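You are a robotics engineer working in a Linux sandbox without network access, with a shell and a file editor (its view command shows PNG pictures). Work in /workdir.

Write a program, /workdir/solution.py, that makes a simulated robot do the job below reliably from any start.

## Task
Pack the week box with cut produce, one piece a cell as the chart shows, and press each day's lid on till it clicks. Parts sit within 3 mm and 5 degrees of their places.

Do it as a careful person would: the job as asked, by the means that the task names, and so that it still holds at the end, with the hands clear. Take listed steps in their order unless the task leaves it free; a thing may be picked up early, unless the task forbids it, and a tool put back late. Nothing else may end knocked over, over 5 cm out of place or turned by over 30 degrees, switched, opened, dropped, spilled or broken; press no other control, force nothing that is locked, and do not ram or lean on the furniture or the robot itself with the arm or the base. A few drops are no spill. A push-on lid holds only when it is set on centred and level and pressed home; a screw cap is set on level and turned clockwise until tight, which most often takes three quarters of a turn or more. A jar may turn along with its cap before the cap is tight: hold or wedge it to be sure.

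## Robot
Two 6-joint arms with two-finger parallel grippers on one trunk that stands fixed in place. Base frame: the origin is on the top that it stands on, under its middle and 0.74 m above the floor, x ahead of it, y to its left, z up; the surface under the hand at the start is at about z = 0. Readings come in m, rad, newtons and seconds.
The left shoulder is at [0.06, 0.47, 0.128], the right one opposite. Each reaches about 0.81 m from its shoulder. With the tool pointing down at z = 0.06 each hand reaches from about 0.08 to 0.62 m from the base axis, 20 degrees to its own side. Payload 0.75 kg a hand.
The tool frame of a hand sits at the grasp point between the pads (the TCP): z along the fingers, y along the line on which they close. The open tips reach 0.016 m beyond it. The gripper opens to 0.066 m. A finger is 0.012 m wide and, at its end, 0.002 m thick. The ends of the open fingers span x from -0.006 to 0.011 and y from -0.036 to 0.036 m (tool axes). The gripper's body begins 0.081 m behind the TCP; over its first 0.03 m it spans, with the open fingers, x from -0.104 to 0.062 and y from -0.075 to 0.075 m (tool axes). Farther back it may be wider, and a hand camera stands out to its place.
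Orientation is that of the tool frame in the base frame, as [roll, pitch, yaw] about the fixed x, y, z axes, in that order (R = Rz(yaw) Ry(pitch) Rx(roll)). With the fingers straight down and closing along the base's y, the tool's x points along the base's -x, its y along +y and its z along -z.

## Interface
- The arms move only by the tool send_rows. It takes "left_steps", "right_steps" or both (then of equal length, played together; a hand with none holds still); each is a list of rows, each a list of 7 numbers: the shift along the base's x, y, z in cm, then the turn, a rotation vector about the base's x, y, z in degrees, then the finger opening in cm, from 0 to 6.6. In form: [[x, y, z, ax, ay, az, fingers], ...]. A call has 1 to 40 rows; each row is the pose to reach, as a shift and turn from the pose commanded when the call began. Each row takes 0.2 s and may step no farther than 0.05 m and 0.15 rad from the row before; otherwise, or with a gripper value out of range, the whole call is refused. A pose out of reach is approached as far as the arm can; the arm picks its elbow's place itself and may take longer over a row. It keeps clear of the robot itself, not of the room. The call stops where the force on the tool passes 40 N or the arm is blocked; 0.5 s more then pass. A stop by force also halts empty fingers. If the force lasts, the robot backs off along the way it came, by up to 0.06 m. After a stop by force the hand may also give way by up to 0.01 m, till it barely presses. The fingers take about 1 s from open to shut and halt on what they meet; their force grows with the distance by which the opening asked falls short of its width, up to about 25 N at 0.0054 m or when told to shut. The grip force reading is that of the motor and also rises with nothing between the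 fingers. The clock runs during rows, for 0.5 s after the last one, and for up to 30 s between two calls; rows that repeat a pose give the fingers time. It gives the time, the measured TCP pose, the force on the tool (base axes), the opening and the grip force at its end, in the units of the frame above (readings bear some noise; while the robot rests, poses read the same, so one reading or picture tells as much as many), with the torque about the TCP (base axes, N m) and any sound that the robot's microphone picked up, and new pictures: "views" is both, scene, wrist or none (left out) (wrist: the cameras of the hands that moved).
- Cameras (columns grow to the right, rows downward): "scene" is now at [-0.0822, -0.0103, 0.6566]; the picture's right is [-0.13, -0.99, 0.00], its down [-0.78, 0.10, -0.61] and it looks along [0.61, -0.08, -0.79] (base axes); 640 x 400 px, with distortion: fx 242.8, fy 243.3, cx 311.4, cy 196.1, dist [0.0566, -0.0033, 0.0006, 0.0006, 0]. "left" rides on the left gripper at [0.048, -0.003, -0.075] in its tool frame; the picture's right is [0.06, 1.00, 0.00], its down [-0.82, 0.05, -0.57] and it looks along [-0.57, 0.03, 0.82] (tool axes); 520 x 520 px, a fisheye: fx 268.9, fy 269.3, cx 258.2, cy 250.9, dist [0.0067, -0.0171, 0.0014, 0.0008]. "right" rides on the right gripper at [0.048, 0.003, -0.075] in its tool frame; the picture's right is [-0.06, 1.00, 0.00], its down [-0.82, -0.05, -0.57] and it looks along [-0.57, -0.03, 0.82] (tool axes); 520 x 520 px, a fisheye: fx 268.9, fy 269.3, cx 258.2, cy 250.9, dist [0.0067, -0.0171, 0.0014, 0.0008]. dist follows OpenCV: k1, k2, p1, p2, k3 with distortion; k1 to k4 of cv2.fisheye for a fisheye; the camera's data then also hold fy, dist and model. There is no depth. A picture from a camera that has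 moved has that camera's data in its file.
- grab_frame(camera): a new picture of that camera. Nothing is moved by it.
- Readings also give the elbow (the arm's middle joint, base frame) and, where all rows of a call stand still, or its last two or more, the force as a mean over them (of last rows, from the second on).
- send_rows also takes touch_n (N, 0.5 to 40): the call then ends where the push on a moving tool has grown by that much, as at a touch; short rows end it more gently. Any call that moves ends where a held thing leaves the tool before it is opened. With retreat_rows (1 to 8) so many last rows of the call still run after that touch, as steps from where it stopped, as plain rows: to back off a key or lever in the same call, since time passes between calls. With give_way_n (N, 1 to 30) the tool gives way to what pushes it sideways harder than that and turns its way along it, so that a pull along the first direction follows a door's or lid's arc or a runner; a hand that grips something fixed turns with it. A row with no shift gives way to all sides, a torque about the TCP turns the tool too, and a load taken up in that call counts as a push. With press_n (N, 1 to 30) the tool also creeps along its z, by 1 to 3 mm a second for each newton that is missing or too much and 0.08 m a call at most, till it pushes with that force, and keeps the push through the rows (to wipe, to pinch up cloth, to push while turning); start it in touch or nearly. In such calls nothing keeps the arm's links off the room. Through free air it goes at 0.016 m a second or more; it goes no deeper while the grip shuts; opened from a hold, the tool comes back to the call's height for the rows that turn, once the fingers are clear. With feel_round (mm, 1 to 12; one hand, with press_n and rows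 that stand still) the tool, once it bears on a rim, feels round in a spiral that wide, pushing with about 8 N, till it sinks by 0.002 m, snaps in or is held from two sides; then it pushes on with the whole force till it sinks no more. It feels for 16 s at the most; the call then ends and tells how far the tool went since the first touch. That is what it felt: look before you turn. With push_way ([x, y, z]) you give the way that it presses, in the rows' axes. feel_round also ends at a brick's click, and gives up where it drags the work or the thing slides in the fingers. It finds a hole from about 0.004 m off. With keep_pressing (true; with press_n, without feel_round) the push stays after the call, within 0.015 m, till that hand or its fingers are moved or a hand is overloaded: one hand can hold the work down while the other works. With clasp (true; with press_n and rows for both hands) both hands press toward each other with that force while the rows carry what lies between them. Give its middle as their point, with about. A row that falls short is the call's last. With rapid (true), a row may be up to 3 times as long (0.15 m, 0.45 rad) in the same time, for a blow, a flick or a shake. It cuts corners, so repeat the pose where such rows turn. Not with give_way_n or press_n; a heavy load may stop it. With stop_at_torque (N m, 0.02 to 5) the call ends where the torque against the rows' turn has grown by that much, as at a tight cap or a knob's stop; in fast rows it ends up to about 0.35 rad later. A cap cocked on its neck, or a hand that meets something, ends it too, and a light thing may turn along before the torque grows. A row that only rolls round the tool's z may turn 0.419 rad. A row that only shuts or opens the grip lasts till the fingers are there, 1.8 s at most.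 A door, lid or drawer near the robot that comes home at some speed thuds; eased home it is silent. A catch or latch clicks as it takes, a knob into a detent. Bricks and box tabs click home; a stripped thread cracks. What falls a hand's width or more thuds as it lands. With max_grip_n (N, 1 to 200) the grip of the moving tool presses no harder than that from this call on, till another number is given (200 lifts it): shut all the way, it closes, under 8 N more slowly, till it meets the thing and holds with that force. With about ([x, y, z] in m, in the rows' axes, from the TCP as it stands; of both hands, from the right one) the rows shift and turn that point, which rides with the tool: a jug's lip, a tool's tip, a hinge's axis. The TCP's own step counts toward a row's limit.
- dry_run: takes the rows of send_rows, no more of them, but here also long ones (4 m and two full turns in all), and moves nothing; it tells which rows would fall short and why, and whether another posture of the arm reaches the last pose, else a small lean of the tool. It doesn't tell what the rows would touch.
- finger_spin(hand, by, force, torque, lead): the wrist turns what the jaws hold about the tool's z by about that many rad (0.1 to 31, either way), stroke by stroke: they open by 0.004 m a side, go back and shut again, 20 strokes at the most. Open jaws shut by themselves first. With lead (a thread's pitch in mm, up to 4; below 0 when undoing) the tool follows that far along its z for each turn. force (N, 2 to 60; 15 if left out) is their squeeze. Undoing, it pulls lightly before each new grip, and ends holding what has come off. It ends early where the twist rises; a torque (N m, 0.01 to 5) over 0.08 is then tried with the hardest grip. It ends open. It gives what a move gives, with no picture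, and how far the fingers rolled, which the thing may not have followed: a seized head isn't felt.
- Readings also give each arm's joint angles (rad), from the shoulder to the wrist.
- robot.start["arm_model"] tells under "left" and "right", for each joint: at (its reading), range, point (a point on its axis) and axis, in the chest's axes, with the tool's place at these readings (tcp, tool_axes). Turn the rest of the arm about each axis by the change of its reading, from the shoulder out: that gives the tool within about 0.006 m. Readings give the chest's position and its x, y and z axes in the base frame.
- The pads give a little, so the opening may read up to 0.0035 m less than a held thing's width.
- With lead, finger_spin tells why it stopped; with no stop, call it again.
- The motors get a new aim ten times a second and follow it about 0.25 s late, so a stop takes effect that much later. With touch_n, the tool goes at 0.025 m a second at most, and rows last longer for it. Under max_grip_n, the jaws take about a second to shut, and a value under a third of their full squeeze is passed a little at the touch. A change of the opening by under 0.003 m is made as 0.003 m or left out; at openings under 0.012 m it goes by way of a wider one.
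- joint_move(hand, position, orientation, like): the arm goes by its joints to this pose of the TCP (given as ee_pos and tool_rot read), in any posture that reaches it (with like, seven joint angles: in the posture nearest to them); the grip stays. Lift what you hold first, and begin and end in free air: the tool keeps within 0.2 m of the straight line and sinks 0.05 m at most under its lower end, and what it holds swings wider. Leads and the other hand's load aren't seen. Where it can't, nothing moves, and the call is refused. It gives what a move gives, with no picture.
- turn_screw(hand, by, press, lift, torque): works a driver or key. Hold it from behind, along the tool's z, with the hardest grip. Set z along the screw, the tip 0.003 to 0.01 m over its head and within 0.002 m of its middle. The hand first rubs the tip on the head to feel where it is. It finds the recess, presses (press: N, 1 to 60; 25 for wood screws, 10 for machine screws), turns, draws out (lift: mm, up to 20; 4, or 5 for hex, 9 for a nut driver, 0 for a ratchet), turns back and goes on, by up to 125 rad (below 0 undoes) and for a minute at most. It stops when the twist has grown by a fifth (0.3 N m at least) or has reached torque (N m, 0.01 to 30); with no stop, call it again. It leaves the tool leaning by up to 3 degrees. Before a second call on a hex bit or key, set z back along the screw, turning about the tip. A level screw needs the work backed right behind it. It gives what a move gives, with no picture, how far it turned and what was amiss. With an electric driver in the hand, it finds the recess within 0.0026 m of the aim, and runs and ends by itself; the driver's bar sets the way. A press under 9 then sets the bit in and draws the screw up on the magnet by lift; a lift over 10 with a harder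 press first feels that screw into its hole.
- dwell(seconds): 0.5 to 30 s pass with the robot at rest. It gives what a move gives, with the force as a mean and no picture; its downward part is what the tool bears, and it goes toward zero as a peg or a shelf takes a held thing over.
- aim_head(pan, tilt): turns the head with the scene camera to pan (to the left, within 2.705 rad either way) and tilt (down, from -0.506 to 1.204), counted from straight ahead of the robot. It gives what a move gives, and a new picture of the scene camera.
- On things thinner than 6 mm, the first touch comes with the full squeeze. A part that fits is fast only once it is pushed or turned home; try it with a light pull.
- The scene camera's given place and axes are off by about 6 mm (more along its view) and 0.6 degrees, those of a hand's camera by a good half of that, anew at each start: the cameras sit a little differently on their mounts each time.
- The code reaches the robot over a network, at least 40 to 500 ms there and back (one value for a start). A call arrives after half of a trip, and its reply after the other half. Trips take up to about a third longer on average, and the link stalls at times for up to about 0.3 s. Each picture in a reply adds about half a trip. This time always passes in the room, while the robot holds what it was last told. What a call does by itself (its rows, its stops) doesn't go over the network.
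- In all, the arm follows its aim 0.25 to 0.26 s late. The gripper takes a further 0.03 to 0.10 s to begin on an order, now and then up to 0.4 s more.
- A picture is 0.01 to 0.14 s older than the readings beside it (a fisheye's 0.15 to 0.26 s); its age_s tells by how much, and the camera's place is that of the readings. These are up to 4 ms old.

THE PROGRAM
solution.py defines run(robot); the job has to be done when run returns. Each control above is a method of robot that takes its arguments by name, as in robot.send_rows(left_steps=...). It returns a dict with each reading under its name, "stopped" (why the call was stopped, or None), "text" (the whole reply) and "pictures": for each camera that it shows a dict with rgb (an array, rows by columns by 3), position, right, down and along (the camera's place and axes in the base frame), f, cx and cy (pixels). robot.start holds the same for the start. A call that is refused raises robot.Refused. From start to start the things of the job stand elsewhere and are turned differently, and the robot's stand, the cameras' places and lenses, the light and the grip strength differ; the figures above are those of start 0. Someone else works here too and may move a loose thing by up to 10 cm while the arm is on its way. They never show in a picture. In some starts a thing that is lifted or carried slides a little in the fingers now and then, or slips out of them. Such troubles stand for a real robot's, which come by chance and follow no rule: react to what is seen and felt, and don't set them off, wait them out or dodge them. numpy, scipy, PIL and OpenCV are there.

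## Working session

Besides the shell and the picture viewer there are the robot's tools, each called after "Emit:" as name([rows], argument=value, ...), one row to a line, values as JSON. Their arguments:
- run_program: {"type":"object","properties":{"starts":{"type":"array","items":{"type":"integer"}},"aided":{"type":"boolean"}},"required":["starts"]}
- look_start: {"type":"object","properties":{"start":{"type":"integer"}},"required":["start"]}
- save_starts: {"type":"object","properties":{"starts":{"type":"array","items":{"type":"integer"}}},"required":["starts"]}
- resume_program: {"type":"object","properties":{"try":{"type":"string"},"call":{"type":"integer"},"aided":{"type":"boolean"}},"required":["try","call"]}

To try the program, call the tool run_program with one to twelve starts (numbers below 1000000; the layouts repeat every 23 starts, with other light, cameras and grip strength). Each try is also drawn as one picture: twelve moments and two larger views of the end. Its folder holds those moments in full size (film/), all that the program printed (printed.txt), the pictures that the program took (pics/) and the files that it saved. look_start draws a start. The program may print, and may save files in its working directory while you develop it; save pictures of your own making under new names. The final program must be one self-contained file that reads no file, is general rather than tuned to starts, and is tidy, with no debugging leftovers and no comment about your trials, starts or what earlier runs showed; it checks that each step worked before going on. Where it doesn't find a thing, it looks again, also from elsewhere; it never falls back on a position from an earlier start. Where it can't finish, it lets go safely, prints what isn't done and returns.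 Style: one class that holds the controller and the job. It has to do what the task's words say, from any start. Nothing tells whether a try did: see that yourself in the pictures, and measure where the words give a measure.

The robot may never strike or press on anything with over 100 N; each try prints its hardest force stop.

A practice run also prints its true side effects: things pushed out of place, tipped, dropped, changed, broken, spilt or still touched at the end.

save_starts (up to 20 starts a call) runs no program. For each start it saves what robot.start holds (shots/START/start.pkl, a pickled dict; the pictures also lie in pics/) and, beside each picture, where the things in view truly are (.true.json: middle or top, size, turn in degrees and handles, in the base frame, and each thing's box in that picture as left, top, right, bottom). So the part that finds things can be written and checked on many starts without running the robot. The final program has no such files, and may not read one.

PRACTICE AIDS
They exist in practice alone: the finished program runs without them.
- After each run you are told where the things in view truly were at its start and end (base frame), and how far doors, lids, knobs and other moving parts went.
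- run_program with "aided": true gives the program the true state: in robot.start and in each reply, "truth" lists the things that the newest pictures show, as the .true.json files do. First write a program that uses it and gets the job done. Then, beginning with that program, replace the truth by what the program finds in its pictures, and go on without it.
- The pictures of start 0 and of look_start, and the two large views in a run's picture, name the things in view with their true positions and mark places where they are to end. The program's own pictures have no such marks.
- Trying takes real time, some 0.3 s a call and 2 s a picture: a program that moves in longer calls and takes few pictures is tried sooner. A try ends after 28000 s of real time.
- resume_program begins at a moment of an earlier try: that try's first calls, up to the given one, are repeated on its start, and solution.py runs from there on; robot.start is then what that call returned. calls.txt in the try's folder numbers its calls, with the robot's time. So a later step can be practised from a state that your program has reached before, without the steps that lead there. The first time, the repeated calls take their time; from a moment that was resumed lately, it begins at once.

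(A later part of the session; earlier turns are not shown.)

```bash
cd /workdir && cat src/b_pieces.py src/b_things.py
```

```text
# ---------------------------------------------------------------- produce

def piece_shapes():
    """The ways in which the pieces can lie. The fingers close along y; the first way of a kind is its usual one."""
    around = np.linspace(0, 2 * np.pi, 20, endpoint=False)
    along, over = (grid.ravel() for grid in np.meshgrid(np.linspace(0, np.pi, 13), np.linspace(0, 1, 13)))

    def ball(x, y, z, sweep, fullness=1.0):
        radius = np.abs(np.sin(along)) ** fullness
        return np.stack([x * np.cos(along), y * radius * np.cos(over * sweep), z * radius * np.sin(over * sweep)], 1)

    def rod(*ends):
        return np.vstack([np.stack([0 * around + x, r * np.cos(around), r * np.sin(around)], 1) for x, r in ends])

    def resting(points, turned):
        points = points @ Rotation.from_euler("xyz", turned, degrees=True).as_matrix().T
        return points - np.r_[(points.min(0) + points.max(0))[:2] / 2, points[:, 2].min()]

    def lying(kind, points, turned, symmetry, grip_height, held_width=None, is_round=False, rolls=0):
        points = resting(points, turned)
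        return SimpleNamespace(kind=kind, points=points, held=resting(points, (rolls, 0, 0)), size=np.ptp(points, axis=0),
                               symmetry=symmetry, grip_height=grip_height, usual=held_width is not None,
                               held_width=held_width, is_round=is_round)

    apple = ball(0.0265, 0.028, 0.029, rad(116), 0.68)
    carrot = rod((-0.0217, 0.0163), (0.0217, 0.015))
    cucumber = rod((0, 0.02), (0.033, 0.02))[:, [1, 2, 0]]
    cucumber[20:] += [0.0046, 0, 0] - cucumber[20:, :1] * [0, 0, 0.275]
    pineapple = np.array([(-21.5, -12.3, 0), (22.5, -13.3, 0), (4, -17.3, 41.5), (-20, -16.3, 40.5),
                          (-21.5, 16.8, 0), (21, 19.3, 0), (4, 16.3, 37.5), (-20, 15.3, 34.5)]) / 1000
    return [lying("apple", apple, (0, 0, 0), 1, 0.0, 0.0255, rolls=-26),
            lying("apple", apple, (-148, 0, 0), 2, 0.008),
            lying("carrot", carrot, (0, 0, 0), 2, 0.008, 0.031),
            lying("carrot", carrot, (0, -90, 0), 0, 0.025, is_round=True),
            lying("cucumber", cucumber, (0, 0, 0), 1, 0.019, 0.040, is_round=True),
            lying("cucumber", cucumber, (0, 82, 90), 2, 0.018),
            lying("kale", ball(0.023, 0.0175, 0.018, 2 * np.pi), (0, 0, 0), 2, 0.013, 0.0335),
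            lying("pineapple", pineapple, (0, 0, 0), 1, 0.022, 0.0335),
            lying("pineapple", pineapple, (0, -90, 0), 1, 0.018),
            lying("pineapple", pineapple, (0, 113, 0), 1, 0.018),
            lying("pineapple", pineapple, (84, 0, 0), 1, 0.018),
            lying("pineapple", pineapple, (-86, 0, 0), 1, 0.018),
            lying("pineapple", pineapple, (188, 0, 0), 1, 0.018)]


SHAPES = piece_shapes()


def ramp(values, low, high):
    return np.clip((values - low) / (high - low), 0, 1)


def band(values, begins, full, fades, ends):
    return ramp(values, begins, full) * ramp(values, ends, fades)


def produce_colours(rgb):
    """How much each pixel looks like each kind of piece, from 0 to 1."""
    hue, saturation = hue_and_saturation(rgb)
    rgb = np.float32(rgb)
    hue = wrap(hue - 60, 360) + 60 - 22 * ramp(rgb[..., 1], 128, 255)       # strong light turns red to yellow
    brightness, white = rgb.max(2), ramp(rgb.min(2), 170, 220)
    return [np.maximum(band(hue, *hues) * band(saturation, *saturations) * ramp(brightness, *bright), washed * white)
            for hues, saturations, bright, washed in PRODUCE_COLOURS.values()]


def feature_maps(view):
    """Maps of sharp edges by direction, then of each kind's colour, with a border around the picture."""
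    if not hasattr(view, "features"):
        image = view.log @ np.float32([[0.5, 0.9, 0.4], [0.5, -0.9, 0.4], [0.5, 0, -0.8]])
        gx, gy = (cv2.Sobel(image, cv2.CV_32F, k, 1 - k, scale=1 / 8) for k in (1, 0))
        xx, xy, yy = ((a * b).sum(2) for a, b in ((gx, gx), (gx, gy), (gy, gy)))
        background = cv2.medianBlur(np.uint8(np.minimum(np.sqrt(xx + yy) * 1000, 255)), 11) / np.float32(1000)
        maps = []
        for angle in np.arange(DIRECTIONS, dtype=np.float32) * np.pi / DIRECTIONS:
            c, s = np.cos(angle), np.sin(angle)
            across = np.maximum(c * c * xx + 2 * c * s * xy + s * s * yy, 0)
            sharp = np.sqrt(across) - np.sqrt(np.maximum(xx + yy - across, 0)) - 0.8 * background
            maps.append(cv2.GaussianBlur(cv2.dilate(ramp(sharp, 0.004, 0.04), np.ones((3, 3))), (0, 0), 1))
        colours = produce_colours(cv2.GaussianBlur(view.rgb, (0, 0), 1))
        xx, xy, yy = (cv2.GaussianBlur(each, (0, 0), 2) for each in (xx, xy, yy))
        frilly = np.sqrt(np.maximum(xx + yy - np.hypot(xx - yy, 2 * xy), 0) / 2)
        colours[KINDS.index("kale")] *= ramp(frilly - np.median(frilly[view.mask > 0]), 0.005, 0.021)
        maps += [cv2.GaussianBlur(colour, (0, 0), 2) for colour in colours]
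        view.features = np.pad(np.float32(np.array(maps) * view.mask), ((0, 0), (BORDER, BORDER), (BORDER, BORDER)))
    return view.features


def piece_probes(view, shape, frame):
    """The feature map and pixel of each probe for a piece at this pose: 40 on its outline, 35 in it, 20 around it."""
    hull = cv2.convexHull(np.float32(project(view, apply(frame, shape.points))))[:, 0]
    hull = np.vstack([hull, hull[:1]])
    way = np.r_[0, np.cumsum(np.linalg.norm(np.diff(hull, axis=0), axis=1))]
    outline = np.stack([np.interp(np.arange(40) / 40 * way[-1], way, hull[:, k]) for k in (0, 1)], 1)
    along = np.roll(outline, -1, 0) - np.roll(outline, 1, 0)
    directions = np.int32(np.round(np.arctan2(along[:, 0], -along[:, 1]) / np.pi * DIRECTIONS)) % DIRECTIONS
    middle = outline.mean(0)
    rings = [middle + (outline[::every] - middle) * scale for every, scale in ((1, 1), (2, 0.87), (4, 0.6), (8, 0.3), (2, 1.2))]
    return np.r_[directions, np.full(55, DIRECTIONS + KINDS.index(shape.kind))], np.vstack(rings)


def match_piece(view, shape, frames, reach):
    """The best match of a shape at one of these poses, shifted in their plane by up to reach."""
    middle = np.array([0, 0, shape.size[2] / 2])
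    pixels = project(view, apply(frames[0], middle + 0.001 * np.eye(3, k=-1)))
    slopes = (pixels[1:] - pixels[0]).T / 0.001
    radius = np.int32(np.minimum(np.linalg.norm(slopes, axis=1) * reach + 1, 50))
    windows = np.lib.stride_tricks.sliding_window_view(feature_maps(view), 2 * radius[::-1] + 1, axis=(1, 2))
    by_edge = 0.15 if shape.kind == "kale" else 0.6
    best = SimpleNamespace(shape=shape, kind=shape.kind, score=-1.0, frame=frames[0])
    for frame in frames:
        maps, probes = piece_probes(view, shape, frame)
        corner = np.clip(np.int32(np.round(probes)) + BORDER - radius, 0, np.array(windows.shape[2:0:-1]) - 1)
        values = windows[maps, corner[:, 1], corner[:, 0]]
        all_round = np.sqrt(values[:40].reshape(8, 5, *values.shape[1:]).mean(1)).mean(0) ** 2
        colour = np.maximum(values[40:75].mean(0) - 0.5 * values[75:].mean(0), 0)
        scores = all_round ** by_edge * colour ** (1 - by_edge) * (1 if shape.usual else 0.9)
        if scores.max() > best.score:
            shift = np.array(np.unravel_index(scores.argmax(), scores.shape))[::-1] - radius
            best.score = scores.max()
            best.frame = shifted(frame, *frames[0][:3, :2] @ np.linalg.solve(slopes, shift))
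    return best


def fit_piece(view, shape, place, reach):
    """The best match of a shape that rests within reach of this place."""
    yaws = np.arange(0, 360 / shape.symmetry, 15) if shape.symmetry else [0]
    return match_piece(view, shape, [flat(place[0], place[1], rad(yaw), place[2]) for yaw in yaws], reach)


def refine_piece(view, piece):
    turns = (0, -10, -5, 5, 10) if piece.shape.symmetry else (0,)
    return match_piece(view, piece.shape, [piece.frame @ flat(0, 0, rad(by)) for by in turns], 0.004)


def in_view(view, points):
    return sample(view.mask, project(view, np.reshape(points, (-1, 3)))) > 0.99


def find_pieces(view, places, shapes):
    """The pieces that rest near these places, the clearest first."""
    features, found = feature_maps(view), []
    for place in places[in_view(view, places + [0, 0, 0.02])]:
        probes = np.clip(project(view, place + plane_points((-0.025, 0.025, -0.025, 0.025), 0.005, 0.02)), -BORDER, None)
        for shape in shapes:
            if sample(features[DIRECTIONS + KINDS.index(shape.kind)], probes + BORDER).mean() > 0.05:
                piece = fit_piece(view, shape, place, 0.022)
                if piece.score > 0.25:
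                    found.append(refine_piece(view, piece))
    return distinct([piece for piece in found if piece.score > 0.3])


def distance(a, b):
    return np.linalg.norm(a[:2, 3] - b[:2, 3])


def footprint(piece):
    return cv2.convexHull(np.float32(apply(piece.frame, piece.shape.points)[:, :2] * 1000))


def distinct(pieces):
    """The best of each group of matches that can't all be there."""
    kept = []
    for piece in sorted(pieces, key=lambda each: -each.score):
        if all(cv2.intersectConvexConvex(footprint(piece), footprint(other))[0] < 90 for other in kept):
            kept.append(piece)
    return kept


# ---------------------------------------------------------------- tray, lids and chart

def warmth(view):
    """A grey picture in which the table is light and the steel tray dark."""
    return view.log[..., 0] - view.log[..., 2]


def scan_for_tray(view, around, reach):
    """The tray's rough pose, by its grey rim on the table."""
    step = 0.004
    bounds = np.array(TRAY_OUTLINE) + [-0.016, 0.016, -0.016, 0.016]
    points = plane_points(bounds, step)
    tray = inside(points, TRAY_OUTLINE)
    frames = [around @ flat(0, 0, yaw, TRAY_RIM) for yaw in rad(np.arange(-30, 31, 3))]
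    grey = ramp(warmth(view), 0.45, 0.2) * ramp(view.log.min(2), 5.5, 5.2) - ramp(warmth(view), 0.25, 0.5)
    score, frame = scan(view, [grey], [balanced(tray & ~inside(points, TRAY_OUTLINE, -0.016), ~tray)], bounds, step, frames, reach)
    return score, shifted(frame, z=-TRAY_RIM)


def fit_flat(view, image, model, guess, doubt, spans):
    """Fits the place of a level thing. Gives its pose and the share of its edges that were seen."""
    values, _, [(on_edge, in_view)] = align(
        view, [(image, view.mask, model)], lambda at: [inverse(view.frame) @ guess @ flat(*at)],
        np.zeros(len(doubt)), np.diag(np.square(doubt)), spans)
    return guess @ flat(*values), on_edge / max(in_view, 0.4 * len(model))


def fit_tray(view, guess):
    return fit_flat(view, warmth(view), rectangle(TRAY_OUTLINE, TRAY_RIM, -1, 0.025), guess, (0.01, 0.01, 0.04), (6, 4, 3, 2))


def lid_colour(view, day):
    """How much each pixel looks like this day's lid. The orange one is told from the wood by its saturation."""
    colour, saturation = day_colours(view.rgb)[day], hue_and_saturation(view.rgb)[1]
    wood = colour * view.mask > 0.5
    if DAYS[day] == "Tuesday" and wood.any():
        return colour * ramp(saturation - np.median(saturation[wood]), 0.07, 0.18)
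    return colour


def scan_for_lid(view, day, around, reach, yaws):
    """A lid's rough pose at the height of around, by its colour, outline and windows."""
    step = 0.003
    bounds = np.array(LID_OUTLINE) + [-0.012, 0.012, -0.012, 0.012]
    points = plane_points(bounds, step)
    plate = inside(points, LID_OUTLINE) & ~inside(np.abs(points), LID_WINDOW)
    frames = [around @ flat(0, 0, yaw, LID_PLATE) for yaw in yaws]
    score, frame = scan(view, [lid_colour(view, day)], [balanced(plate, ~plate)], bounds, step, frames, reach)
    return score, shifted(frame, z=-LID_PLATE)


def scan_for_chart(view, around, reach, yaws):
    """The chart's pose, by the coloured headings and frames of its columns."""
    step = 0.003
    bounds = (0.009, 0.279, -0.204, 0.171)
    points, templates = plane_points(bounds, step), []
    for y in CHART_COLUMNS:
        cells = np.any([inside(points - [x, y, 0], (-0.031, 0.031, -0.0295, 0.0295)) for x in CHART_ROWS], axis=0)
        column = inside(points - [0, y, 0], (CHART_HEADING[0], 0.267, *CHART_HEADING[2:]))
        templates.append(balanced(column & ~cells, (inside(points - [0, y, 0], (0, 1, -0.045, 0.045)) & ~column) | cells))
    leaning = pose(turn([0, CHART_LEAN - np.pi / 2, 0]))
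    frames = [around @ flat(x, 0, yaw) @ leaning for x in np.arange(-reach[0], reach[0] + 0.001, 0.01) for yaw in yaws]
    return scan(view, day_colours(view.rgb), templates, bounds, step, frames, (0.009, reach[1]))


def chart_icons():
    """The chart's pictures of each kind, a pixel a millimetre."""
    icons = {kind: np.full((45, 53, 3), (240, 238, 230), np.uint8) for kind in KINDS}
    cv2.ellipse(icons["apple"], (26, 14), (24, 23), 0, 0, 180, (215, 60, 50), -1)
    cv2.ellipse(icons["apple"], (26, 14), (20, 19), 0, 0, 180, (250, 235, 175), -1)
    cv2.rectangle(icons["carrot"], (4, 9), (48, 35), (240, 135, 45), -1)
    cv2.circle(icons["cucumber"], (26, 22), 20, (140, 195, 80), -1)
    cv2.circle(icons["cucumber"], (26, 22), 17, (225, 238, 185), -1)
    cv2.circle(icons["kale"], (26, 22), 20, (55, 130, 60), -1)
    cv2.fillConvexPoly(icons["pineapple"], np.int32([(7, 6), (45, 6), (39, 39), (13, 39)]), (248, 215, 60))
    return [cv2.GaussianBlur(np.log(np.float32(icon) + 40), (0, 0), 1.5) for icon in icons.values()]


def read_icons(view, chart):
    """How well each kind's icon matches each cell of the chart: [day, row, kind], zero where it is hidden."""
    matches, icons = np.zeros((len(DAYS), len(ROWS), len(KINDS))), chart_icons()
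    opponents = np.float32([[0.33, 1, 0.4], [0.33, -1, 0.4], [0.33, 0, -0.8]])
    for day, row in np.ndindex(matches.shape[:2]):
        points = plane_points((-0.027, 0.027, -0.031, 0.031), 0.001)[::-1, ::-1] + [CHART_ROWS[row] + 0.0075, CHART_COLUMNS[day], 0]
        pixels = project(view, apply(chart, points))
        if sample(view.mask, pixels).min() > 0.99:
            patch = sample(view.log, pixels) @ opponents
            matches[day, row] = [cv2.matchTemplate(patch, icon @ opponents, cv2.TM_CCOEFF_NORMED).max() for icon in icons]
    return matches


# ---------------------------------------------------------------- the gripper's room

def gripper_points(opening):
    """Points on the outside of the fingers and of the gripper's body, in the hand's frame."""
    behind = np.linspace(0, 0.06, 9)
    fingers = [np.stack([x, side * (opening / 2 + thick), -behind], 1)
               for side in (-1, 1) for x in (-0.005 - 0.367 * behind, 0 * behind, 0.006 + 0.198 * behind)
               for thick in (0 * behind, 0.003 + 0.44 * behind)]
    return np.vstack(fingers + [plane_points((-0.107, 0.062, -0.075, 0.075), 0.0185, -0.093).reshape(-1, 3)])


def depth_in_cell(heading, width, off_centre):
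    """How far below the rim the fingertips may go to let go of a piece of this width."""
    c, s = np.sort(np.abs([np.cos(heading), np.sin(heading)]))[::-1]
    room = CELL_HALF - 0.001 - off_centre - c * (width / 2 + 0.0045) - s * 0.006
    return np.clip(room / (0.44 * c + 0.3 * s), 0.003, 0.022)
```

```bash
cd /workdir && cat src/c_robot.py src/d_box.py src/e_look.py
```

```text
class WeekBoxJob:
    """Controls the robot and does the job."""

    def __init__(self, robot):
        self.robot = robot
        self.reading = robot.start
        self.arms = {hand: self.make_arm(hand) for hand in HANDS}
        # What is being calibrated: per arm six joint offsets and the camera's mount, then the box's x, y, yaw.
        self.state = np.zeros(27)
        self.doubt = np.diag(np.r_[ARM_DOUBT, ARM_DOUBT, BOX_DOUBT] ** 2)
        self.chart = {}         # (day, row): kind of piece
        self.packed = set()     # (day, row)
        self.closed = set()     # days
        self.pieces = []        # the pieces outside the box, as last seen
        self.tray = self.card = None        # the poses of the tray and of the chart
        self.lids = {}          # day: the lid's pose, as last seen

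    # ------------------------------------------------------------ arms

    def make_arm(self, hand):
        start = self.robot.start
        model = start["arm_model"][hand]
        chest = pose(orthonormal(start["chest axes"]), start["chest position"])
        axes = np.array(model["axis"])[JOINTS] @ chest[:3, :3].T
        arm = SimpleNamespace(
            axes=axes / np.linalg.norm(axes, axis=1, keepdims=True),
            points=apply(chest, np.array(model["point"])[JOINTS]),
            zero=np.array(model["at"])[JOINTS], limits=np.array(model["range"])[JOINTS],
            home=chest @ pose(orthonormal(model["tool_axes"]), model["tcp"]) @ pose(position=FINGERTIP),
            bias=SERVO_BIAS.copy(), slack=SERVO_SLACK.copy(), opening=FULL_OPENING, load=None,
            first=12 * HANDS.index(hand))
        arm.camera = inverse(self.read_pose(hand)) @ make_view(start["pictures"][hand]).frame
        arm.command = self.command_for(arm, self.read_angles(hand, arm))
        return arm

    def read_pose(self, hand):
        rotation = Rotation.from_euler("xyz", self.reading[hand + "_tool_rot"]).as_matrix()
        return pose(rotation, self.reading[hand + "_ee_pos"]) @ pose(position=FINGERTIP)

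    def read_angles(self, hand, arm=None):
        rounded = np.array(self.reading[hand + "_joint angles"])[JOINTS]
        angles = backward(arm or self.arms[hand], self.read_pose(hand), rounded)
        return rounded if angles is None or np.abs(angles - rounded).max() > 0.01 else angles

    def offsets(self, hand):
        return self.state[self.arms[hand].first:][:6]

    def where(self, hand):
        """The hand's true pose."""
        return forward(self.arms[hand], self.read_angles(hand) + self.offsets(hand))[0]

    def width(self, hand):
        return self.reading[hand + "_grip_width"]

    @staticmethod
    def command_for(arm, angles):
        """The pose to command for the tool so that the motors rest at these angles."""
        reach = np.linalg.norm(forward(arm, angles)[0][:2, 3] - arm.points[1, :2])
        sag = np.array([0, SHOULDER_SAG * (reach - 0.41), 0, 0, 0, 0])
        return forward(arm, angles + arm.bias + sag)[0] @ pose(position=-FINGERTIP)

    def posture(self, hand, goal, margin=0.018):
        """The joint angles for this pose, or None where it is out of easy reach."""
        arm = self.arms[hand]
        wrist = apply(goal @ inverse(arm.home), arm.points[4])
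        out = wrist - arm.points[1]
        stretch = np.linalg.norm(np.diff(arm.points[[1, 2, 4]], axis=0), axis=1).sum()
        if np.linalg.norm(out) > stretch - margin:
            return None
        was = arm.points[4] - arm.points[1]
        swing = wrap(np.arctan2(out[1], out[0]) - np.arctan2(was[1], was[0]))
        seed = arm.zero.copy()
        seed[0] += swing * arm.axes[0, 2]
        seed[5] = wrap(seed[5] + (yaw_of(goal) - yaw_of(arm.home) - swing) * np.sign(arm.axes[5, 2]))
        angles = backward(arm, goal, seed)
        if angles is None or (angles < arm.limits[:, 0] + 0.2).any() or (angles > arm.limits[:, 1] - 0.2).any():
            return None
        return angles

    def send(self, hand, commands, **options):
        """Plays commanded tool poses, one a row. True unless the call was stopped."""
        arm = self.arms[hand]
        for first in range(0, len(commands), 40):
            steps = [difference(command, arm.command) for command in commands[first:first + 40]]
            rows = [np.r_[100 * step[3:], np.degrees(step[:3]), 100 * arm.opening].tolist() for step in steps]
            last = first + 40 >= len(commands)
            chosen = {name: value for name, value in options.items() if last or name != "views"}
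            self.reading = self.robot.send_rows(**{hand + "_steps": rows}, **chosen)
            arm.command = commands[first + len(rows) - 1]
            if self.reading["stopped"]:
                arm.command = self.command_for(arm, self.read_angles(hand))
                return False
        return True

    def move(self, hand, *goals, step=0.03, opening=None, free=True, **options):
        """Goes through these poses in straight lines, taking up each joint's slack on the way.

        Where it ends in free air, the miss improves the next command."""
        arm, offsets = self.arms[hand], self.offsets(hand)
        if opening is not None:
            arm.opening = min(opening, FULL_OPENING)
        angles, start = self.read_angles(hand), self.where(hand)
        direction, commands = np.zeros(6), []
        for goal in goals:
            way = difference(goal, start)
            count = int(max(np.linalg.norm(way[3:]) / step, np.linalg.norm(way[:3]) / 0.085)) + 1
            for part in np.arange(1, count + 1)[:, None] / count * way:
                reached = backward(arm, pose(turn(part[:3]) @ start[:3, :3], start[:3, 3] + part[3:]), angles + offsets)
                if reached is None:
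                    raise Setback(f"the {hand} hand can't reach {goal[:3, 3].round(3)}")
                change = reached - offsets - angles
                direction = np.where(np.abs(change) > rad(0.08) / count, np.sign(change), direction)
                angles = reached - offsets
                commands.append(self.command_for(arm, angles + arm.slack * direction))
            start = goal
        commands += [commands[-1], commands[-1], self.command_for(arm, angles)]
        if not self.send(hand, commands, **options):
            raise Setback(f"the {hand} hand was stopped: {self.reading['stopped']}")
        if free:
            miss = np.clip(angles - self.read_angles(hand), -rad(1), rad(1)) * np.abs(direction)
            arm.bias += 0.5 * miss
            arm.slack = np.clip(arm.slack + 0.08 * miss * direction, 0.3 * SERVO_SLACK, 2 * SERVO_SLACK)

    def settle(self, hand, goal, within=0.0015, tries=5):
        """Corrects the hand's place until it is that near the goal."""
        for _ in range(tries):
            error = difference(goal, self.where(hand))
            if np.linalg.norm(error[3:] * [1, 1, 0.6]) < within and np.linalg.norm(error[:3]) < within / 0.13:
                return
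            self.move(hand, goal)

    def travel(self, hand, *goals, height=TRAVEL_HEIGHT, **options):
        """Rises to this height if lower, goes over the goals, and comes down on the last one."""
        arm, start = self.arms[hand], self.where(hand)
        way = [drawn_back(each, height) if each[2, 3] < height - 0.003 else each for each in (start, *goals)]
        angles = self.posture(hand, way[1], margin=0)
        if angles is not None:      # the wrist turns the way that its range allows
            halfway = forward(arm, (angles + self.read_angles(hand) + self.offsets(hand)) / 2)[0]
            if abs(angles[5] - self.read_angles(hand)[5]) > 1.5:
                way.insert(1, pose(halfway[:3, :3], (way[0][:3, 3] + way[1][:3, 3]) / 2))
        self.move(hand, *[each for each in way if each is not start and each is not goals[-1]], goals[-1], **options)

    def park(self, hand):
        goal = hand_pose(PARKING[hand], 0)
        if distance(self.where(hand), goal) > 0.02:
            self.travel(hand, goal, step=0.04, opening=FULL_OPENING)

    def make_way_for(self, hand):
        self.park(HANDS[1 - HANDS.index(hand)])

    def bearing(self, hand, place):
        """The direction and distance of a place from the hand's shoulder."""
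        x, y = place[:2] - self.arms[hand].points[0, :2]
        return np.arctan2(y, x), np.hypot(x, y)

    def within_reach(self, hand, goal):
        """This pose, brought as far towards easy reach as need be."""
        direction, reach = self.bearing(hand, goal[:3, 3])
        for shift in np.linspace(0, 0.35 - reach, 40):
            nearer = shifted(goal, shift * np.cos(direction), shift * np.sin(direction))
            if self.posture(hand, nearer) is not None:
                break
        return nearer

    def set_fingers(self, hand, opening, rows=6, **options):
        arm = self.arms[hand]
        arm.opening = min(opening, FULL_OPENING)
        return self.send(hand, [arm.command] * rows, **options)

    # ------------------------------------------------------------ calibration

    @property
    def box(self):
        return flat(*self.state[24:])

    def hand_view(self, hand):
        """A new picture of the hand's camera at its calibrated pose, with fingers and load masked."""
        arm = self.arms[hand]
        mount = arm.camera @ twist(self.state[arm.first + 6:])
        view = make_view(self.robot.grab_frame(camera=hand)["pictures"][hand], self.where(hand) @ mount)
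        view.hand, view.mount = hand, mount
        depths = np.linspace(0, 0.075, 12)
        for side in (-1, 1):
            far, near = finger_lines(self.width(hand), side, depths)
            for k in range(len(depths) - 1):
                hide(view, apply(inverse(mount), np.vstack([far[k:k + 2], near[k:k + 2]])))
        view.open_mask = view.mask.copy()
        if arm.load is not None:
            hide(view, apply(inverse(mount), arm.load))
        return view

    def fit_box(self, view, spans, guess=None, moved=False):
        """Refines the calibration and the box's place from a view. Gives the fit without keeping it."""
        arm, angles = self.arms[view.hand], self.read_angles(view.hand)
        own = np.r_[arm.first:arm.first + 12, 24:27]
        state, doubt = self.state.copy(), self.doubt.copy()
        doubt[own, own] += np.r_[ARM_DRIFT, BOX_DRIFT] ** 2
        if moved:
            state[24:] = guess[12:15]
            doubt[24:, :] = doubt[:, 24:] = 0
            doubt[24:, 24:] = np.diag(BOX_DOUBT ** 2)
        mean, covariance = np.r_[state[own], np.zeros(6)], block_diag(doubt[np.ix_(own, own)], np.diag(PICTURE_DOUBT ** 2))

        def camera(values):
            return forward(arm, angles + values[:6])[0] @ twist(values[15:]) @ arm.camera @ twist(values[6:12])

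        part = view.log.min(2), view.mask, box_edges(set(range(len(DAYS))) - self.closed)
        values, posterior, support = align(view, [part], lambda at: [inverse(camera(at)) @ flat(*at[12:15])],
                                           mean, covariance, spans, guess)
        state, doubt = updated(state, doubt, own, values[:15], posterior[:15, :15])
        on_edge, in_view = support[0]
        return SimpleNamespace(
            values=values, frame=camera(values), part=part, in_view=in_view, share=on_edge / max(in_view, 1),
            surprise=(values - mean) @ np.linalg.solve(covariance, values - mean), state=state, doubt=doubt)

    def keep_fit(self, view, fit):
        self.state, self.doubt, view.frame = fit.state, fit.doubt, fit.frame

    def fit_fingers(self, hand, views):
        """Finds where the camera sits on the hand from the open fingers' outline in these views."""
        arm, view = self.arms[hand], views[0]
        image = np.mean([each.log.max(2) for each in views], axis=0)
        model = finger_edges(self.width(hand))
        own = np.arange(arm.first + 6, arm.first + 12)
        mean, covariance = self.state[own], self.doubt[np.ix_(own, own)]
        hand_frame = inverse(arm.camera @ twist(mean))
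        shifts = np.mgrid[-8:8.1:0.8, -8:8.1:0.8, -14:14.1:2].reshape(3, -1, 1).transpose(1, 2, 0) / 1000
        light, dark = (sample(image, lens(view, apply(hand_frame, model[:, 0] + side * model[:, 2]) - shifts))
                       for side in (-0.0007, 0.0007))
        guess = mean + np.r_[0, 0, 0, shifts[np.argmax(np.minimum(light - dark, 0.4).sum(1)), 0]]
        values, posterior, _ = align(view, [(image, view.lens_mask, model)], lambda at: [inverse(arm.camera @ twist(at))],
                                     mean, covariance, (3, 2, 2, 1.5), guess)
        self.state, self.doubt = updated(self.state, self.doubt, own, values, posterior)

    def check_box(self, hand):
        """Takes a picture and calibrates by it, following the box if it has moved.

        Gives the view; its shows_box tells whether the box was made out in it."""
        def good(fit):
            return fit.share > 0.5 and fit.surprise < 50 and fit.in_view > 150

        def fit_afresh(values, box):
            return self.fit_box(view, (10, 7, 5, 3, 2, 1.5), np.r_[values[:12], box[:2, 3], yaw_of(box), values[15:]], True)

        view = self.hand_view(hand)
        view.shows_box = False
        fit = first = self.fit_box(view, (6, 4, 3, 2, 1.5))
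        if fit.in_view < 150:
            return view
        if not good(fit):
            _, seen = scan_for_box(view, self.box, (0.12, 0.12), rad(np.arange(-30, 31, 3)))
            fit = fit_afresh(np.r_[self.state[self.arms[hand].first:][:12], np.zeros(9)], seen)
        # The cells repeat, so a fit may be a whole cell off.
        for _ in range(3):
            boxes = [flat(*fit.values[12:15]) @ flat(rows * ROW_PITCH, days * DAY_PITCH, 0)
                     for rows, days in ((0, 0), (1, 0), (-1, 0), (0, 1), (0, -1))]
            best = max(boxes, key=lambda box: agreement(view, fit.part, inverse(fit.frame) @ box))
            if best is boxes[0]:
                break
            fit = fit_afresh(fit.values, best)
        if fit is not first:
            unmoved = self.fit_box(view, (4, 3, 2, 1.5), fit.values)
            if good(unmoved) and unmoved.share > 0.9 * fit.share:
                fit = unmoved
        if good(fit):
            self.keep_fit(view, fit)
            view.shows_box = True
        return view

    def calibrate(self, hand):
        """Shows the box to the hand's camera from several sides. Gives the views."""
        self.make_way_for(hand)
        views = []
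        for x, y, z, heading, tilt in CALIBRATION_POSES[hand]:
            self.move(hand, self.within_reach(hand, self.box @ hand_pose((x, y, z), rad(heading), rad(tilt))))
            views.append(self.check_box(hand))
        if sum(view.shows_box for view in views) < 3:
            raise Setback(f"the {hand} hand's camera doesn't make out the box")
        self.fit_fingers(hand, views)
        return views

    # ------------------------------------------------------------ looking

    def head_views(self):
        """Pictures of the head's camera, from one direction after another."""
        yield make_view(self.robot.grab_frame(camera="scene")["pictures"]["scene"])
        for pan, tilt in ((-0.2, 0.85), (-0.6, 0.9), (0.3, 0.9)):
            self.reading = self.robot.aim_head(pan=pan, tilt=tilt)
            yield make_view(self.reading["pictures"]["scene"])

    def find_things(self):
        """Finds the box, the tray and the chart roughly. Gives the view that shows the chart."""
        for hand in HANDS:
            self.park(hand)
        found = {}
        for view in self.head_views():
            scans = {"box": (scan_for_box, 0.45, flat(0.33, -0.05, 0), (0.2, 0.35), rad(np.arange(-30, 31, 3))),
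                     "tray": (scan_for_tray, 0.6, flat(0.33, 0.05, 0), (0.2, 0.35)),
                     "chart": (scan_for_chart, 0.55, flat(0.56, -0.1, 0), (0.15, 0.25), rad(np.arange(-20, 21, 5)))}
            for name in scans.keys() - found.keys():
                scan_for, least, *arguments = scans[name]
                score, frame = scan_for(view, *arguments)
                if score > least:
                    found[name] = frame, view
            if len(found) == len(scans):
                box, self.tray, self.card = (found[name][0] for name in scans)
                self.state[24:] = *box[:2, 3], yaw_of(box)
                return found["chart"][1]
        raise GiveUp("not found: " + ", ".join(scans.keys() - found.keys()))

    def read_chart(self, head_view):
        """Reads the chart with the head's camera and the right hand's, until no cell is in doubt."""
        matches = read_icons(head_view, self.card)
        evidence = matches * (matches.max(2, keepdims=True) > 0.55)
        for k, (back, aside) in enumerate(((0.25, -0.02), (0.24, 0.07), (0.22, -0.1), (0.18, 0.1), (0.18, -0.03))):
            foot = flat(*self.card[:2, 3], np.arctan2(-self.card[0, 1], self.card[1, 1]))
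            self.travel("right", self.within_reach("right", foot @ hand_pose((-back, aside, 0.2), 0, rad(10))))
            view = self.check_box("right")
            score, card = scan_for_chart(view, foot, (0.04, 0.04), rad(np.arange(-10, 11, 2.5)))
            if score > 0.55:
                self.card, matches = card, read_icons(view, card)
                evidence += matches * (matches.max(2, keepdims=True) > 0.55)
            ranked = np.sort(evidence, axis=2)
            if (ranked[..., -1] - ranked[..., -2]).min() > (0.3 if k < 2 else 0.15):
                self.chart = {cell: KINDS[evidence[cell].argmax()] for cell in np.ndindex(evidence.shape[:2])}
                return
        raise GiveUp("the chart can't be read")

    def check_tray(self, view, reach=0.12):
        """Follows the tray's rim in this view."""
        tray, share = fit_tray(view, self.tray)
        if share < 0.75 and reach:
            tray, share = fit_tray(view, scan_for_tray(view, self.tray, (reach, reach))[1])
        if share > 0.75:
            self.tray = tray

    def floor_at(self, places):
        """The height at which a piece would rest at these places."""
        on_tray, on_box = (inside(apply(inverse(frame), places), outline)
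                           for frame, outline in ((self.tray, TRAY_OUTLINE), (self.box, BOX_OUTLINE)))
        return np.where(on_box, BOX_TOP - 0.01, np.where(on_tray, TRAY_FLOOR, 0.0))

    def places_near(self, centre, reach):
        places = plane_points((-reach, reach, -reach, reach), 0.04).reshape(-1, 3)
        places = places[np.linalg.norm(places, axis=1) < reach + 0.01] + centre * [1, 1, 0]
        places[:, 2] = self.floor_at(places)
        return places

    def wanted(self, kind):
        """How many pieces of this kind are still to be packed."""
        return sum(own == kind for cell, own in self.chart.items() if cell not in self.packed)

    def remember(self, found):
        """Adds these pieces to those known, keeping the clearest of each kind, as many as are wanted."""
        ranked = distinct(self.pieces + found)
        self.pieces = [piece for kind in KINDS for piece in [each for each in ranked if each.kind == kind][:self.wanted(kind)]]

    def forget(self, piece):
        self.pieces = [other for other in self.pieces if other is not piece]

    def overlook(self, hand, centre, heading, height=0.24):
        """A view of the surroundings of a place."""
        self.make_way_for(hand)
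        self.travel(hand, self.within_reach(hand, hand_pose((*centre[:2], height), heading)), opening=FULL_OPENING)
        return self.check_box(hand)

    def survey_tray(self):
        for heading in rad([-90, 0]):
            view = self.overlook("left", self.tray[:3, 3], heading)
            self.check_tray(view)
            places = apply(self.tray, plane_points((-0.14, 0.14, -0.08, 0.08), 0.04, TRAY_FLOOR).reshape(-1, 3))
            found = find_pieces(view, places, [shape for shape in SHAPES if shape.usual])
            self.remember([piece for piece in found if piece.score > 0.45
                           and inside(apply(inverse(self.tray), piece.frame[:3, 3]), TRAY_FLAT, -0.012)])

    def look_at_piece(self, hand, piece):
        """Looks at a piece from where the hand is, and corrects what is known of it. None if it isn't there."""
        view = self.check_box(hand)
        self.check_tray(view, reach=0)
        place = piece.frame[:3, 3]
        shapes = [shape for shape in SHAPES if shape.usual or shape.kind == piece.kind]
        seen = max((refine_piece(view, fit_piece(view, shape, place, 0.014)) for shape in shapes),
                   key=lambda each: each.score + 0.05 * (each.kind == piece.kind))
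        self.forget(piece)
        if seen.score < 0.4:
            return None
        self.pieces.append(seen)
        return seen
```

```bash
cd /workdir && cat src/f_plan.py src/g_pack.py dbg.py e5.py lg.py
```

```text
    # ------------------------------------------------------------ planning

    def terrain(self, without=None):
        """Two height maps: of the things that may not be touched, and of the tray and the other pieces."""
        firm, loose = np.zeros((2, *plane_points(TABLE, TERRAIN_STEP).shape[:2]), np.float32)

        def raise_to(heights, points, z):
            cv2.fillConvexPoly(heights, cv2.convexHull(np.int32((points[:, 1::-1] - TABLE[2::-2]) / TERRAIN_STEP + 0.5)), float(z))

        def corners(frame, bounds, margin=0.0):
            return apply(frame, [(x, y, 0) for x in (bounds[0] - margin, bounds[1] + margin)
                                 for y in (bounds[2] - margin, bounds[3] + margin)])

        for share in np.linspace(1, 0, 5):
            raise_to(loose, corners(self.tray, TRAY_FLAT, 0.02 * share), TRAY_FLOOR + (TRAY_RIM - TRAY_FLOOR) * share)
        for piece in self.pieces:
            points = apply(piece.frame, piece.shape.points)
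            for level in piece.shape.size[2] * np.array([0, 0.4, 0.7]) * (piece is not without):
                if piece is not without:
                    raise_to(loose, points[piece.shape.points[:, 2] >= level], piece.frame[2, 3] + level + 0.3 * piece.shape.size[2])
        for lid in self.lids.values():
            if lid is not without:
                raise_to(firm, corners(lid, LID_OUTLINE), lid[2, 3] + LID_PLATE)
        raise_to(firm, corners(self.box, BOX_OUTLINE, 0.003), BOX_TOP + 0.004)
        for up in np.arange(0, 0.3, 0.02):
            points = corners(self.card, (up, 0.3, -0.21, 0.21), 0.008)
            raise_to(firm, points, apply(self.card, [up + 0.02, 0, 0])[2])
        return firm, loose

    @staticmethod
    def crowding(terrain, goal, opening):
        """The cost of how far the gripper, at this pose, would reach into things."""
        points = apply(goal, gripper_points(opening))
        cells = np.clip(np.int32((points[:, :2] - TABLE[::2]) / TERRAIN_STEP + 0.5), 0, np.array(terrain[0].shape) - 1)
        firm, loose = (np.maximum(heights[tuple(cells.T)] - np.maximum(points[:, 2], 0.006), 0) for heights in terrain)
        return 3000 * firm.max() + 100 * loose.max() + 20 * loose.sum()

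    def strain(self, hand, goal, heading, tilt, above):
        """The cost of working at a pose and at the one above it; infinite out of reach."""
        roll = abs(wrap(heading - self.bearing(hand, goal[:3, 3])[0]))
        if roll > rad(140) or any(self.posture(hand, each) is None for each in (above, shifted(goal, z=0.025))):
            return np.inf
        return 0.3 * roll ** 2 + (4 if tilt > 0 else 6) * abs(tilt)

    def grasps(self, hand, piece):
        """The ways in which a hand can take a piece."""
        shape, terrain, found = piece.shape, self.terrain(piece), []
        for turned in rad(np.arange(0, 360, 20 if shape.is_round else 90)):
            crosswise = not shape.is_round and abs(np.sin(turned)) > 0.5
            points = apply(flat(0, 0, -turned), shape.points if crosswise else shape.held)
            width = np.ptp(apply(flat(0, 0, -turned), shape.points)[:, 1])
            opening = min(width + (0.011 if shape.kind == "apple" else 0.015), FULL_OPENING)
            for tilt in TILTS:
                heading = yaw_of(piece.frame) + turned
                goal = hand_pose(piece.frame[:3, 3] + [0, 0, shape.grip_height], heading, tilt)
                cost = self.strain(hand, goal, heading, tilt, drawn_back(goal, max(TRAVEL_HEIGHT, goal[2, 3] + 0.05)))
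                if cost < np.inf:
                    found.append(SimpleNamespace(
                        hand=hand, piece=piece, goal=goal, tilt=tilt, opening=opening, points=points,
                        width=shape.held_width if shape.usual and not crosswise else None,
                        cost=cost + 8 * crosswise + self.crowding(terrain, goal, opening)))
        return found

    def cell_frame(self, cell):
        day, row = cell
        return self.box @ flat((row - 1) * ROW_PITCH, day_y(day), 0)

    def way_into(self, cell, hand, tilt, points):
        """The cost of the best way to put a piece into a cell, and the hand's last pose in the cell's frame."""
        ways = []
        for heading in rad(np.arange(-180, 180, 45)):
            outline = apply(flat(0, 0, heading), points)[:, :2]
            shift = -0.35 * (outline.min(0) + outline.max(0))
            room = CELL_HALF - np.abs(outline + shift).max()
            depth = depth_in_cell(heading, np.ptp(points[:, 1]), np.abs(shift).max())
            inner = hand_pose((*shift, BOX_TOP - depth), heading, tilt)
            goal = self.cell_frame(cell) @ inner
            cost = self.strain(hand, goal, heading + self.state[26], tilt, at_height(goal, TRAVEL_HEIGHT))
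            ways.append((cost + 1000 * max(0.006 - room, 0) + 100 * max(0.012 - depth, 0), inner))
        return min(ways, key=lambda way: way[0])

    def hand_overs(self, cell, hand, piece):
        """The free spots of the tray from which this hand can pack a piece: cost, place and heading."""
        terrain, found = self.terrain(piece), []
        spots = apply(self.tray, plane_points((-0.12, 0.12, -0.075, 0.075), 0.015, TRAY_FLOOR).reshape(-1, 3))
        spots = [spot for spot in sorted(spots, key=lambda each: self.bearing(hand, each)[1])
                 if all(np.linalg.norm(spot - other.frame[:3, 3]) > 0.054 for other in self.pieces if other is not piece)]
        onward = [self.way_into(cell, hand, tilt, piece.shape.held)[0] for tilt in TILTS]
        for spot in spots[:10]:
            for heading in self.bearing(hand, spot)[0] + rad([-15, 0, 15]):
                for tilt, then in zip(TILTS, onward):
                    goal = hand_pose(spot + [0, 0, piece.shape.grip_height], heading, tilt)
                    nearby = shifted(goal, 0.008 * np.cos(heading), 0.008 * np.sin(heading))
                    cost = then + self.strain(hand, nearby, heading, tilt, drawn_back(nearby, TRAVEL_HEIGHT))
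                    if cost < np.inf:
                        found.append((cost + self.crowding(terrain, goal, piece.shape.size[1] + 0.02), spot, heading))
                        break
        return sorted(found, key=lambda each: each[0])

    def plan(self, cell, piece, hands=HANDS):
        """The best grasp to bring a piece into a cell, or else to a spot for the other hand. None if there is none."""
        plans = []
        for hand in hands:
            grasps = sorted(self.grasps(hand, piece), key=lambda each: each.cost)
            for grasp in grasps:
                if not plans or grasp.cost < min(plan.cost for plan in plans):
                    cost, inner = self.way_into(cell, hand, grasp.tilt, grasp.points)
                    plans.append(SimpleNamespace(cost=grasp.cost + cost, grasp=grasp, inner=inner, spot=None))
            if grasps and min(plan.cost for plan in plans) > RELAY_COST:
                terrain = self.terrain(piece)
                for cost, spot, heading in self.hand_overs(cell, HANDS[1 - HANDS.index(hand)], piece)[:4]:
                    heading = self.bearing(hand, spot)[0] + wrap(heading - self.bearing(hand, spot)[0], np.pi)
                    for grasp in grasps[:4]:
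                        goal = hand_pose(spot + [0, 0, piece.shape.grip_height], heading, grasp.tilt)
                        down = self.strain(hand, goal, heading, grasp.tilt, at_height(goal, TRAVEL_HEIGHT))
                        plans.append(SimpleNamespace(
                            cost=RELAY_COST + grasp.cost + down + self.crowding(terrain, goal, grasp.opening) + cost,
                            grasp=grasp, spot=goal))
        return min((plan for plan in plans if plan.cost < 40), key=lambda plan: plan.cost, default=None)

    # ------------------------------------------------------------ packing

    def pick(self, grasp):
        """Takes a piece and lifts it to the height at which it is carried."""
        hand, goal, piece = grasp.hand, grasp.goal, grasp.piece
        floor = piece.frame[2, 3]
        above = drawn_back(goal, floor + piece.shape.size[2] + 0.008)
        self.move(hand, above, opening=grasp.opening)
        self.settle(hand, above)
        for again in range(3):
            if piece.shape.grip_height:
                self.move(hand, goal, step=0.012, free=False)
            else:       # to be held well, it has to be taken at the very bottom
                self.move(hand, at_height(goal, floor - 0.004 - 0.002 * again), step=0.01, free=False)
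                self.move(hand, at_height(goal, self.where(hand)[2, 3] + 0.0005), free=False)
            if self.where(hand)[2, 3] > goal[2, 3] + 0.008:
                raise Setback(f"the fingers didn't get down round the {piece.kind}")
            self.set_fingers(hand, 0, rows=8, max_grip_n=PRODUCE_GRIP)
            width = self.width(hand)
            if 0.015 < width < grasp.opening - 0.004 and (grasp.width is None or abs(width - grasp.width) < 0.006):
                break
            self.set_fingers(hand, grasp.opening)
            if again or piece.shape.grip_height or width < 0.015:
                raise Setback(f"the grip on the {piece.kind} is {1000 * width:.0f} mm wide")
        grasp.held, grasp.hang = width, self.where(hand)[2, 3] - floor
        self.forget(piece)
        self.arms[hand].load = apply(inverse(self.where(hand)) @ piece.frame, piece.shape.points * 1.15)
        self.move(hand, shifted(goal, z=0.025), drawn_back(shifted(goal, z=0.025), max(CARRY_HEIGHT, floor + 0.03) + grasp.hang),
                  step=0.015)
        self.check_load(grasp)

    def check_load(self, grasp):
        if self.width(grasp.hand) < grasp.held - 0.008:
            raise Setback(f"the {grasp.piece.kind} has left the fingers")

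    def let_go(self, hand, opening):
        self.set_fingers(hand, opening, rows=5)
        self.arms[hand].load = None

    def put_in_cell(self, cell, grasp, inner):
        """Carries the piece along its row, over the cells that are full, and lets it down into its own."""
        hand, height = grasp.hand, CARRY_HEIGHT + grasp.hang
        way = [at_height(self.cell_frame(cell) @ inner, height)]
        if apply(inverse(self.box), self.where(hand)[:3, 3])[1] > BOX_OUTLINE[3] and cell[0] > 0:
            way.insert(0, self.within_reach(hand, at_height(self.cell_frame((0, cell[1])) @ inner, height)))
        self.travel(hand, *way, height=height)
        for _ in range(4):
            self.check_load(grasp)
            seen = self.check_box(hand).shows_box
            goal = self.cell_frame(cell) @ inner
            if seen and distance(goal, self.where(hand)) < 0.008:
                break
            self.move(hand, at_height(goal, height) if seen else self.within_reach(hand, shifted(self.where(hand), z=0.03)))
        else:
            raise Setback("the box isn't seen under the hand")
        self.settle(hand, at_height(goal, height - 0.01))
        self.move(hand, goal, step=0.008, free=False)
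        self.check_load(grasp)
        if self.where(hand)[2, 3] > goal[2, 3] + 0.008:
            raise Setback(f"the {grasp.piece.kind} doesn't go into its cell")
        self.let_go(hand, self.width(hand) + 0.006)
        self.move(hand, at_height(goal, TRAVEL_HEIGHT), step=0.015)
        self.packed.add(cell)
        self.check_cell(hand, cell)

    def check_cell(self, hand, cell):
        self.set_fingers(hand, FULL_OPENING, rows=4)
        self.check_box(hand)

    def put_on_tray(self, grasp, spot):
        hand, piece, goal = grasp.hand, grasp.piece, at_height(spot, TRAY_FLOOR + grasp.hang)
        self.travel(hand, at_height(goal, CARRY_HEIGHT + grasp.hang), height=CARRY_HEIGHT + grasp.hang)
        self.check_load(grasp)
        self.move(hand, shifted(goal, z=0.03), step=0.02)
        self.move(hand, shifted(goal, z=-0.001), step=0.008, free=False)
        self.check_load(grasp)
        self.let_go(hand, grasp.opening)
        piece.frame = spot @ inverse(grasp.goal) @ piece.frame
        self.pieces.append(piece)
        self.move(hand, shifted(goal, z=0.02), drawn_back(shifted(goal, z=0.02), TRAVEL_HEIGHT), step=0.015)

    def next_plan(self, cell):
        """The plan for a cell. Pieces near the right arm go first, which clears the spots that both arms reach."""
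        best = None
        for piece in sorted((each for each in self.pieces if each.kind == self.chart[cell]),
                            key=lambda each: self.bearing("right", each.frame[:3, 3])[1]):
            plan = self.plan(cell, piece)
            if plan and (best is None or plan.cost < best.cost - 4):
                best = plan
            if best and best.cost < RELAY_COST + 4:
                break
        return best

    def advance(self, cell, plan):
        """Brings a piece one step nearer its cell."""
        for _ in range(3):
            hand, piece = plan.grasp.hand, plan.grasp.piece
            self.make_way_for(hand)
            self.travel(hand, drawn_back(plan.grasp.goal, piece.frame[2, 3] + 0.08), opening=FULL_OPENING)
            seen = self.look_at_piece(hand, piece)
            if seen is None or seen.kind != piece.kind:
                raise Setback(f"the {piece.kind} isn't where it was")
            plan = self.plan(cell, seen, [hand])
            if plan is None:
                raise Setback(f"the {hand} hand can't take the {piece.kind} as it lies")
            if distance(seen.frame, piece.frame) < 0.01:
                break
        self.pick(plan.grasp)
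        if plan.spot is None:
            self.put_in_cell(cell, plan.grasp, plan.inner)
        else:
            self.put_on_tray(plan.grasp, plan.spot)


# ================= practice only
import pickle as _pickle, time as _time, traceback as _tb
class Recorder:
    def __init__(s, robot):
        s._r = robot; s.start = robot.start; s.Refused = robot.Refused; s.calls = [('start', {}, s._lean(robot.start))]; s.notes = []
        s.truth = robot.start.get('truth')
    def _lean(s, r):
        if not isinstance(r, dict): return r
        r = dict(r)
        if r.get('pictures'): r['pictures'] = {k: {a: b for a, b in p.items() if a != 'rgb'} for k, p in r['pictures'].items()}
        return r
    def __getattr__(s, name):
        f = getattr(s._r, name)
        def call(**kw):
            r = f(**kw); s.calls.append((name, kw, s._lean(r)))
            if isinstance(r, dict) and r.get('truth'): s.truth = r['truth']
            return r
        return call
    def note(s, tag, **kw): s.notes.append((len(s.calls) - 1, tag, kw))
    def dump(s): _pickle.dump((s.calls, s.notes), open('log.pkl', 'wb'))
def true_box(t):
    b = [x for x in t or [] if x['name'] == 'week box']
    return flat(*b[0]['centre'][:2], rad(b[0]['yaw'] + 90)) @ flat(.0113, 0, 0) if b else None
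class Logged(WeekBoxJob):
    def hand_view(self, hand):
        v = super().hand_view(hand); v.call = len(self.robot.calls) - 1
        self.robot.note('view', hand=hand, frame=v.frame, mount=v.mount, width=self.width(hand), where=self.where(hand), load=self.arms[hand].load, box=self.box)
        return v
    def keep_fit(self, view, fit):
        super().keep_fit(view, fit); view.fit = fit
        self.robot.note('fit', hand=view.hand, frame=view.frame, state=self.state.copy(), doubt=self.doubt.copy(), share=fit.share, in_view=fit.in_view, surprise=fit.surprise)
    def say(self, *a):
        self.robot.note('say', text=' '.join(str(x) for x in a))
    def true_near(self, kind, place):
        T = [t for t in self.robot.truth or [] if t['name'].startswith(kind)]
        return min(T, key=lambda t: np.linalg.norm(np.array(t['centre'][:2]) - place[:2])) if T else None
    def look_at_piece(self, hand, piece):
        seen = super().look_at_piece(hand, piece)
        self.robot.note('look', hand=hand, kind=piece.kind, was=piece.frame, seen=seen and (seen.kind, [i for i, s in enumerate(SHAPES) if s is seen.shape][0], seen.frame, seen.score))
        self.say('look', hand, piece.kind, seen and '%s%s %.2f off %.0f' % (seen.kind[:3], '' if seen.shape.usual else '*', seen.score, 1000 * distance(seen.frame, piece.frame)))
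        return seen
    def pick(self, grasp):
        self.say('pick', grasp.hand, grasp.piece.kind, grasp.goal[:2, 3].round(3), 'h%.0f t%.0f' % (np.degrees(wrap(yaw_of(grasp.goal) + np.pi)), np.degrees(grasp.tilt)), 'c%.1f' % grasp.cost)
        super().pick(grasp); self.say('held %.1f hang %.1f' % (grasp.held * 1000, grasp.hang * 1000))
    def check_cell(self, hand, cell, *a):
        r = super().check_cell(hand, cell, *a); self.robot.note('cell', cell=cell, kind=self.chart[cell]); self.say('cell', cell, r); return r
def run(robot):
    np.set_printoptions(suppress=True,linewidth=200)
    R=Recorder(robot); j=Logged(R)
    try:
        hv=j.find_things(); j.calibrate('right'); j.read_chart(hv); j.calibrate('left'); j.survey_tray()
        print(len(j.pieces),min(p.score for p in j.pieces))
        for cell in j.chart:
            while cell not in j.packed:
                j.advance(cell,j.next_plan(cell))
        j.park('left'); j.park('right')
    except Exception as e: print(_tb.format_exc()[-500:])
    finally: R.dump(); print(len(j.packed),j.reading['time_s'],len(R.calls))
import pickle,sys,glob,numpy as np
d=glob.glob('runs/'+sys.argv[1]+'*')[0] if not sys.argv[1].startswith('runs') else sys.argv[1]
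d='runs/'+sys.argv[1] if glob.glob('runs/'+sys.argv[1]) else d
calls,notes=pickle.load(open(d+'/log.pkl','rb')); a=int(sys.argv[2]) if len(sys.argv)>2 else 0; b=int(sys.argv[3]) if len(sys.argv)>3 else 10**6
full=len(sys.argv)>4
for k,(n,kw,r) in enumerate(calls):
    if not a<=k<=b: continue
    if full and 'time_s' in r and n!='grab_frame':
        h='left' if 'left_steps' in kw else 'right'
        print(k,n,h[0],len(kw.get(h+'_steps',[])),{x:y for x,y in kw.items() if 'steps' not in x} or '','t%.1f'%r['time_s'],r[h+'_ee_pos'],'w%.1f g%.1f'%(r[h+'_grip_width']*1000,r[h+'_grip_force']),r[h+'_contact_force'],r.get('stopped') or '',r.get('sound') or r.get('sounds') or '')
    elif r.get('stopped'): print(k,'STOP',r['stopped'][:70])
    for c,t,x in notes:
        if c==k and t=='say': print(k,'  ',x['text'])
        if c==k and t=='fit' and full: print(k,'   fit %.2f n%d s%.0f'%(x['share'],x['in_view'],x['surprise']))
```

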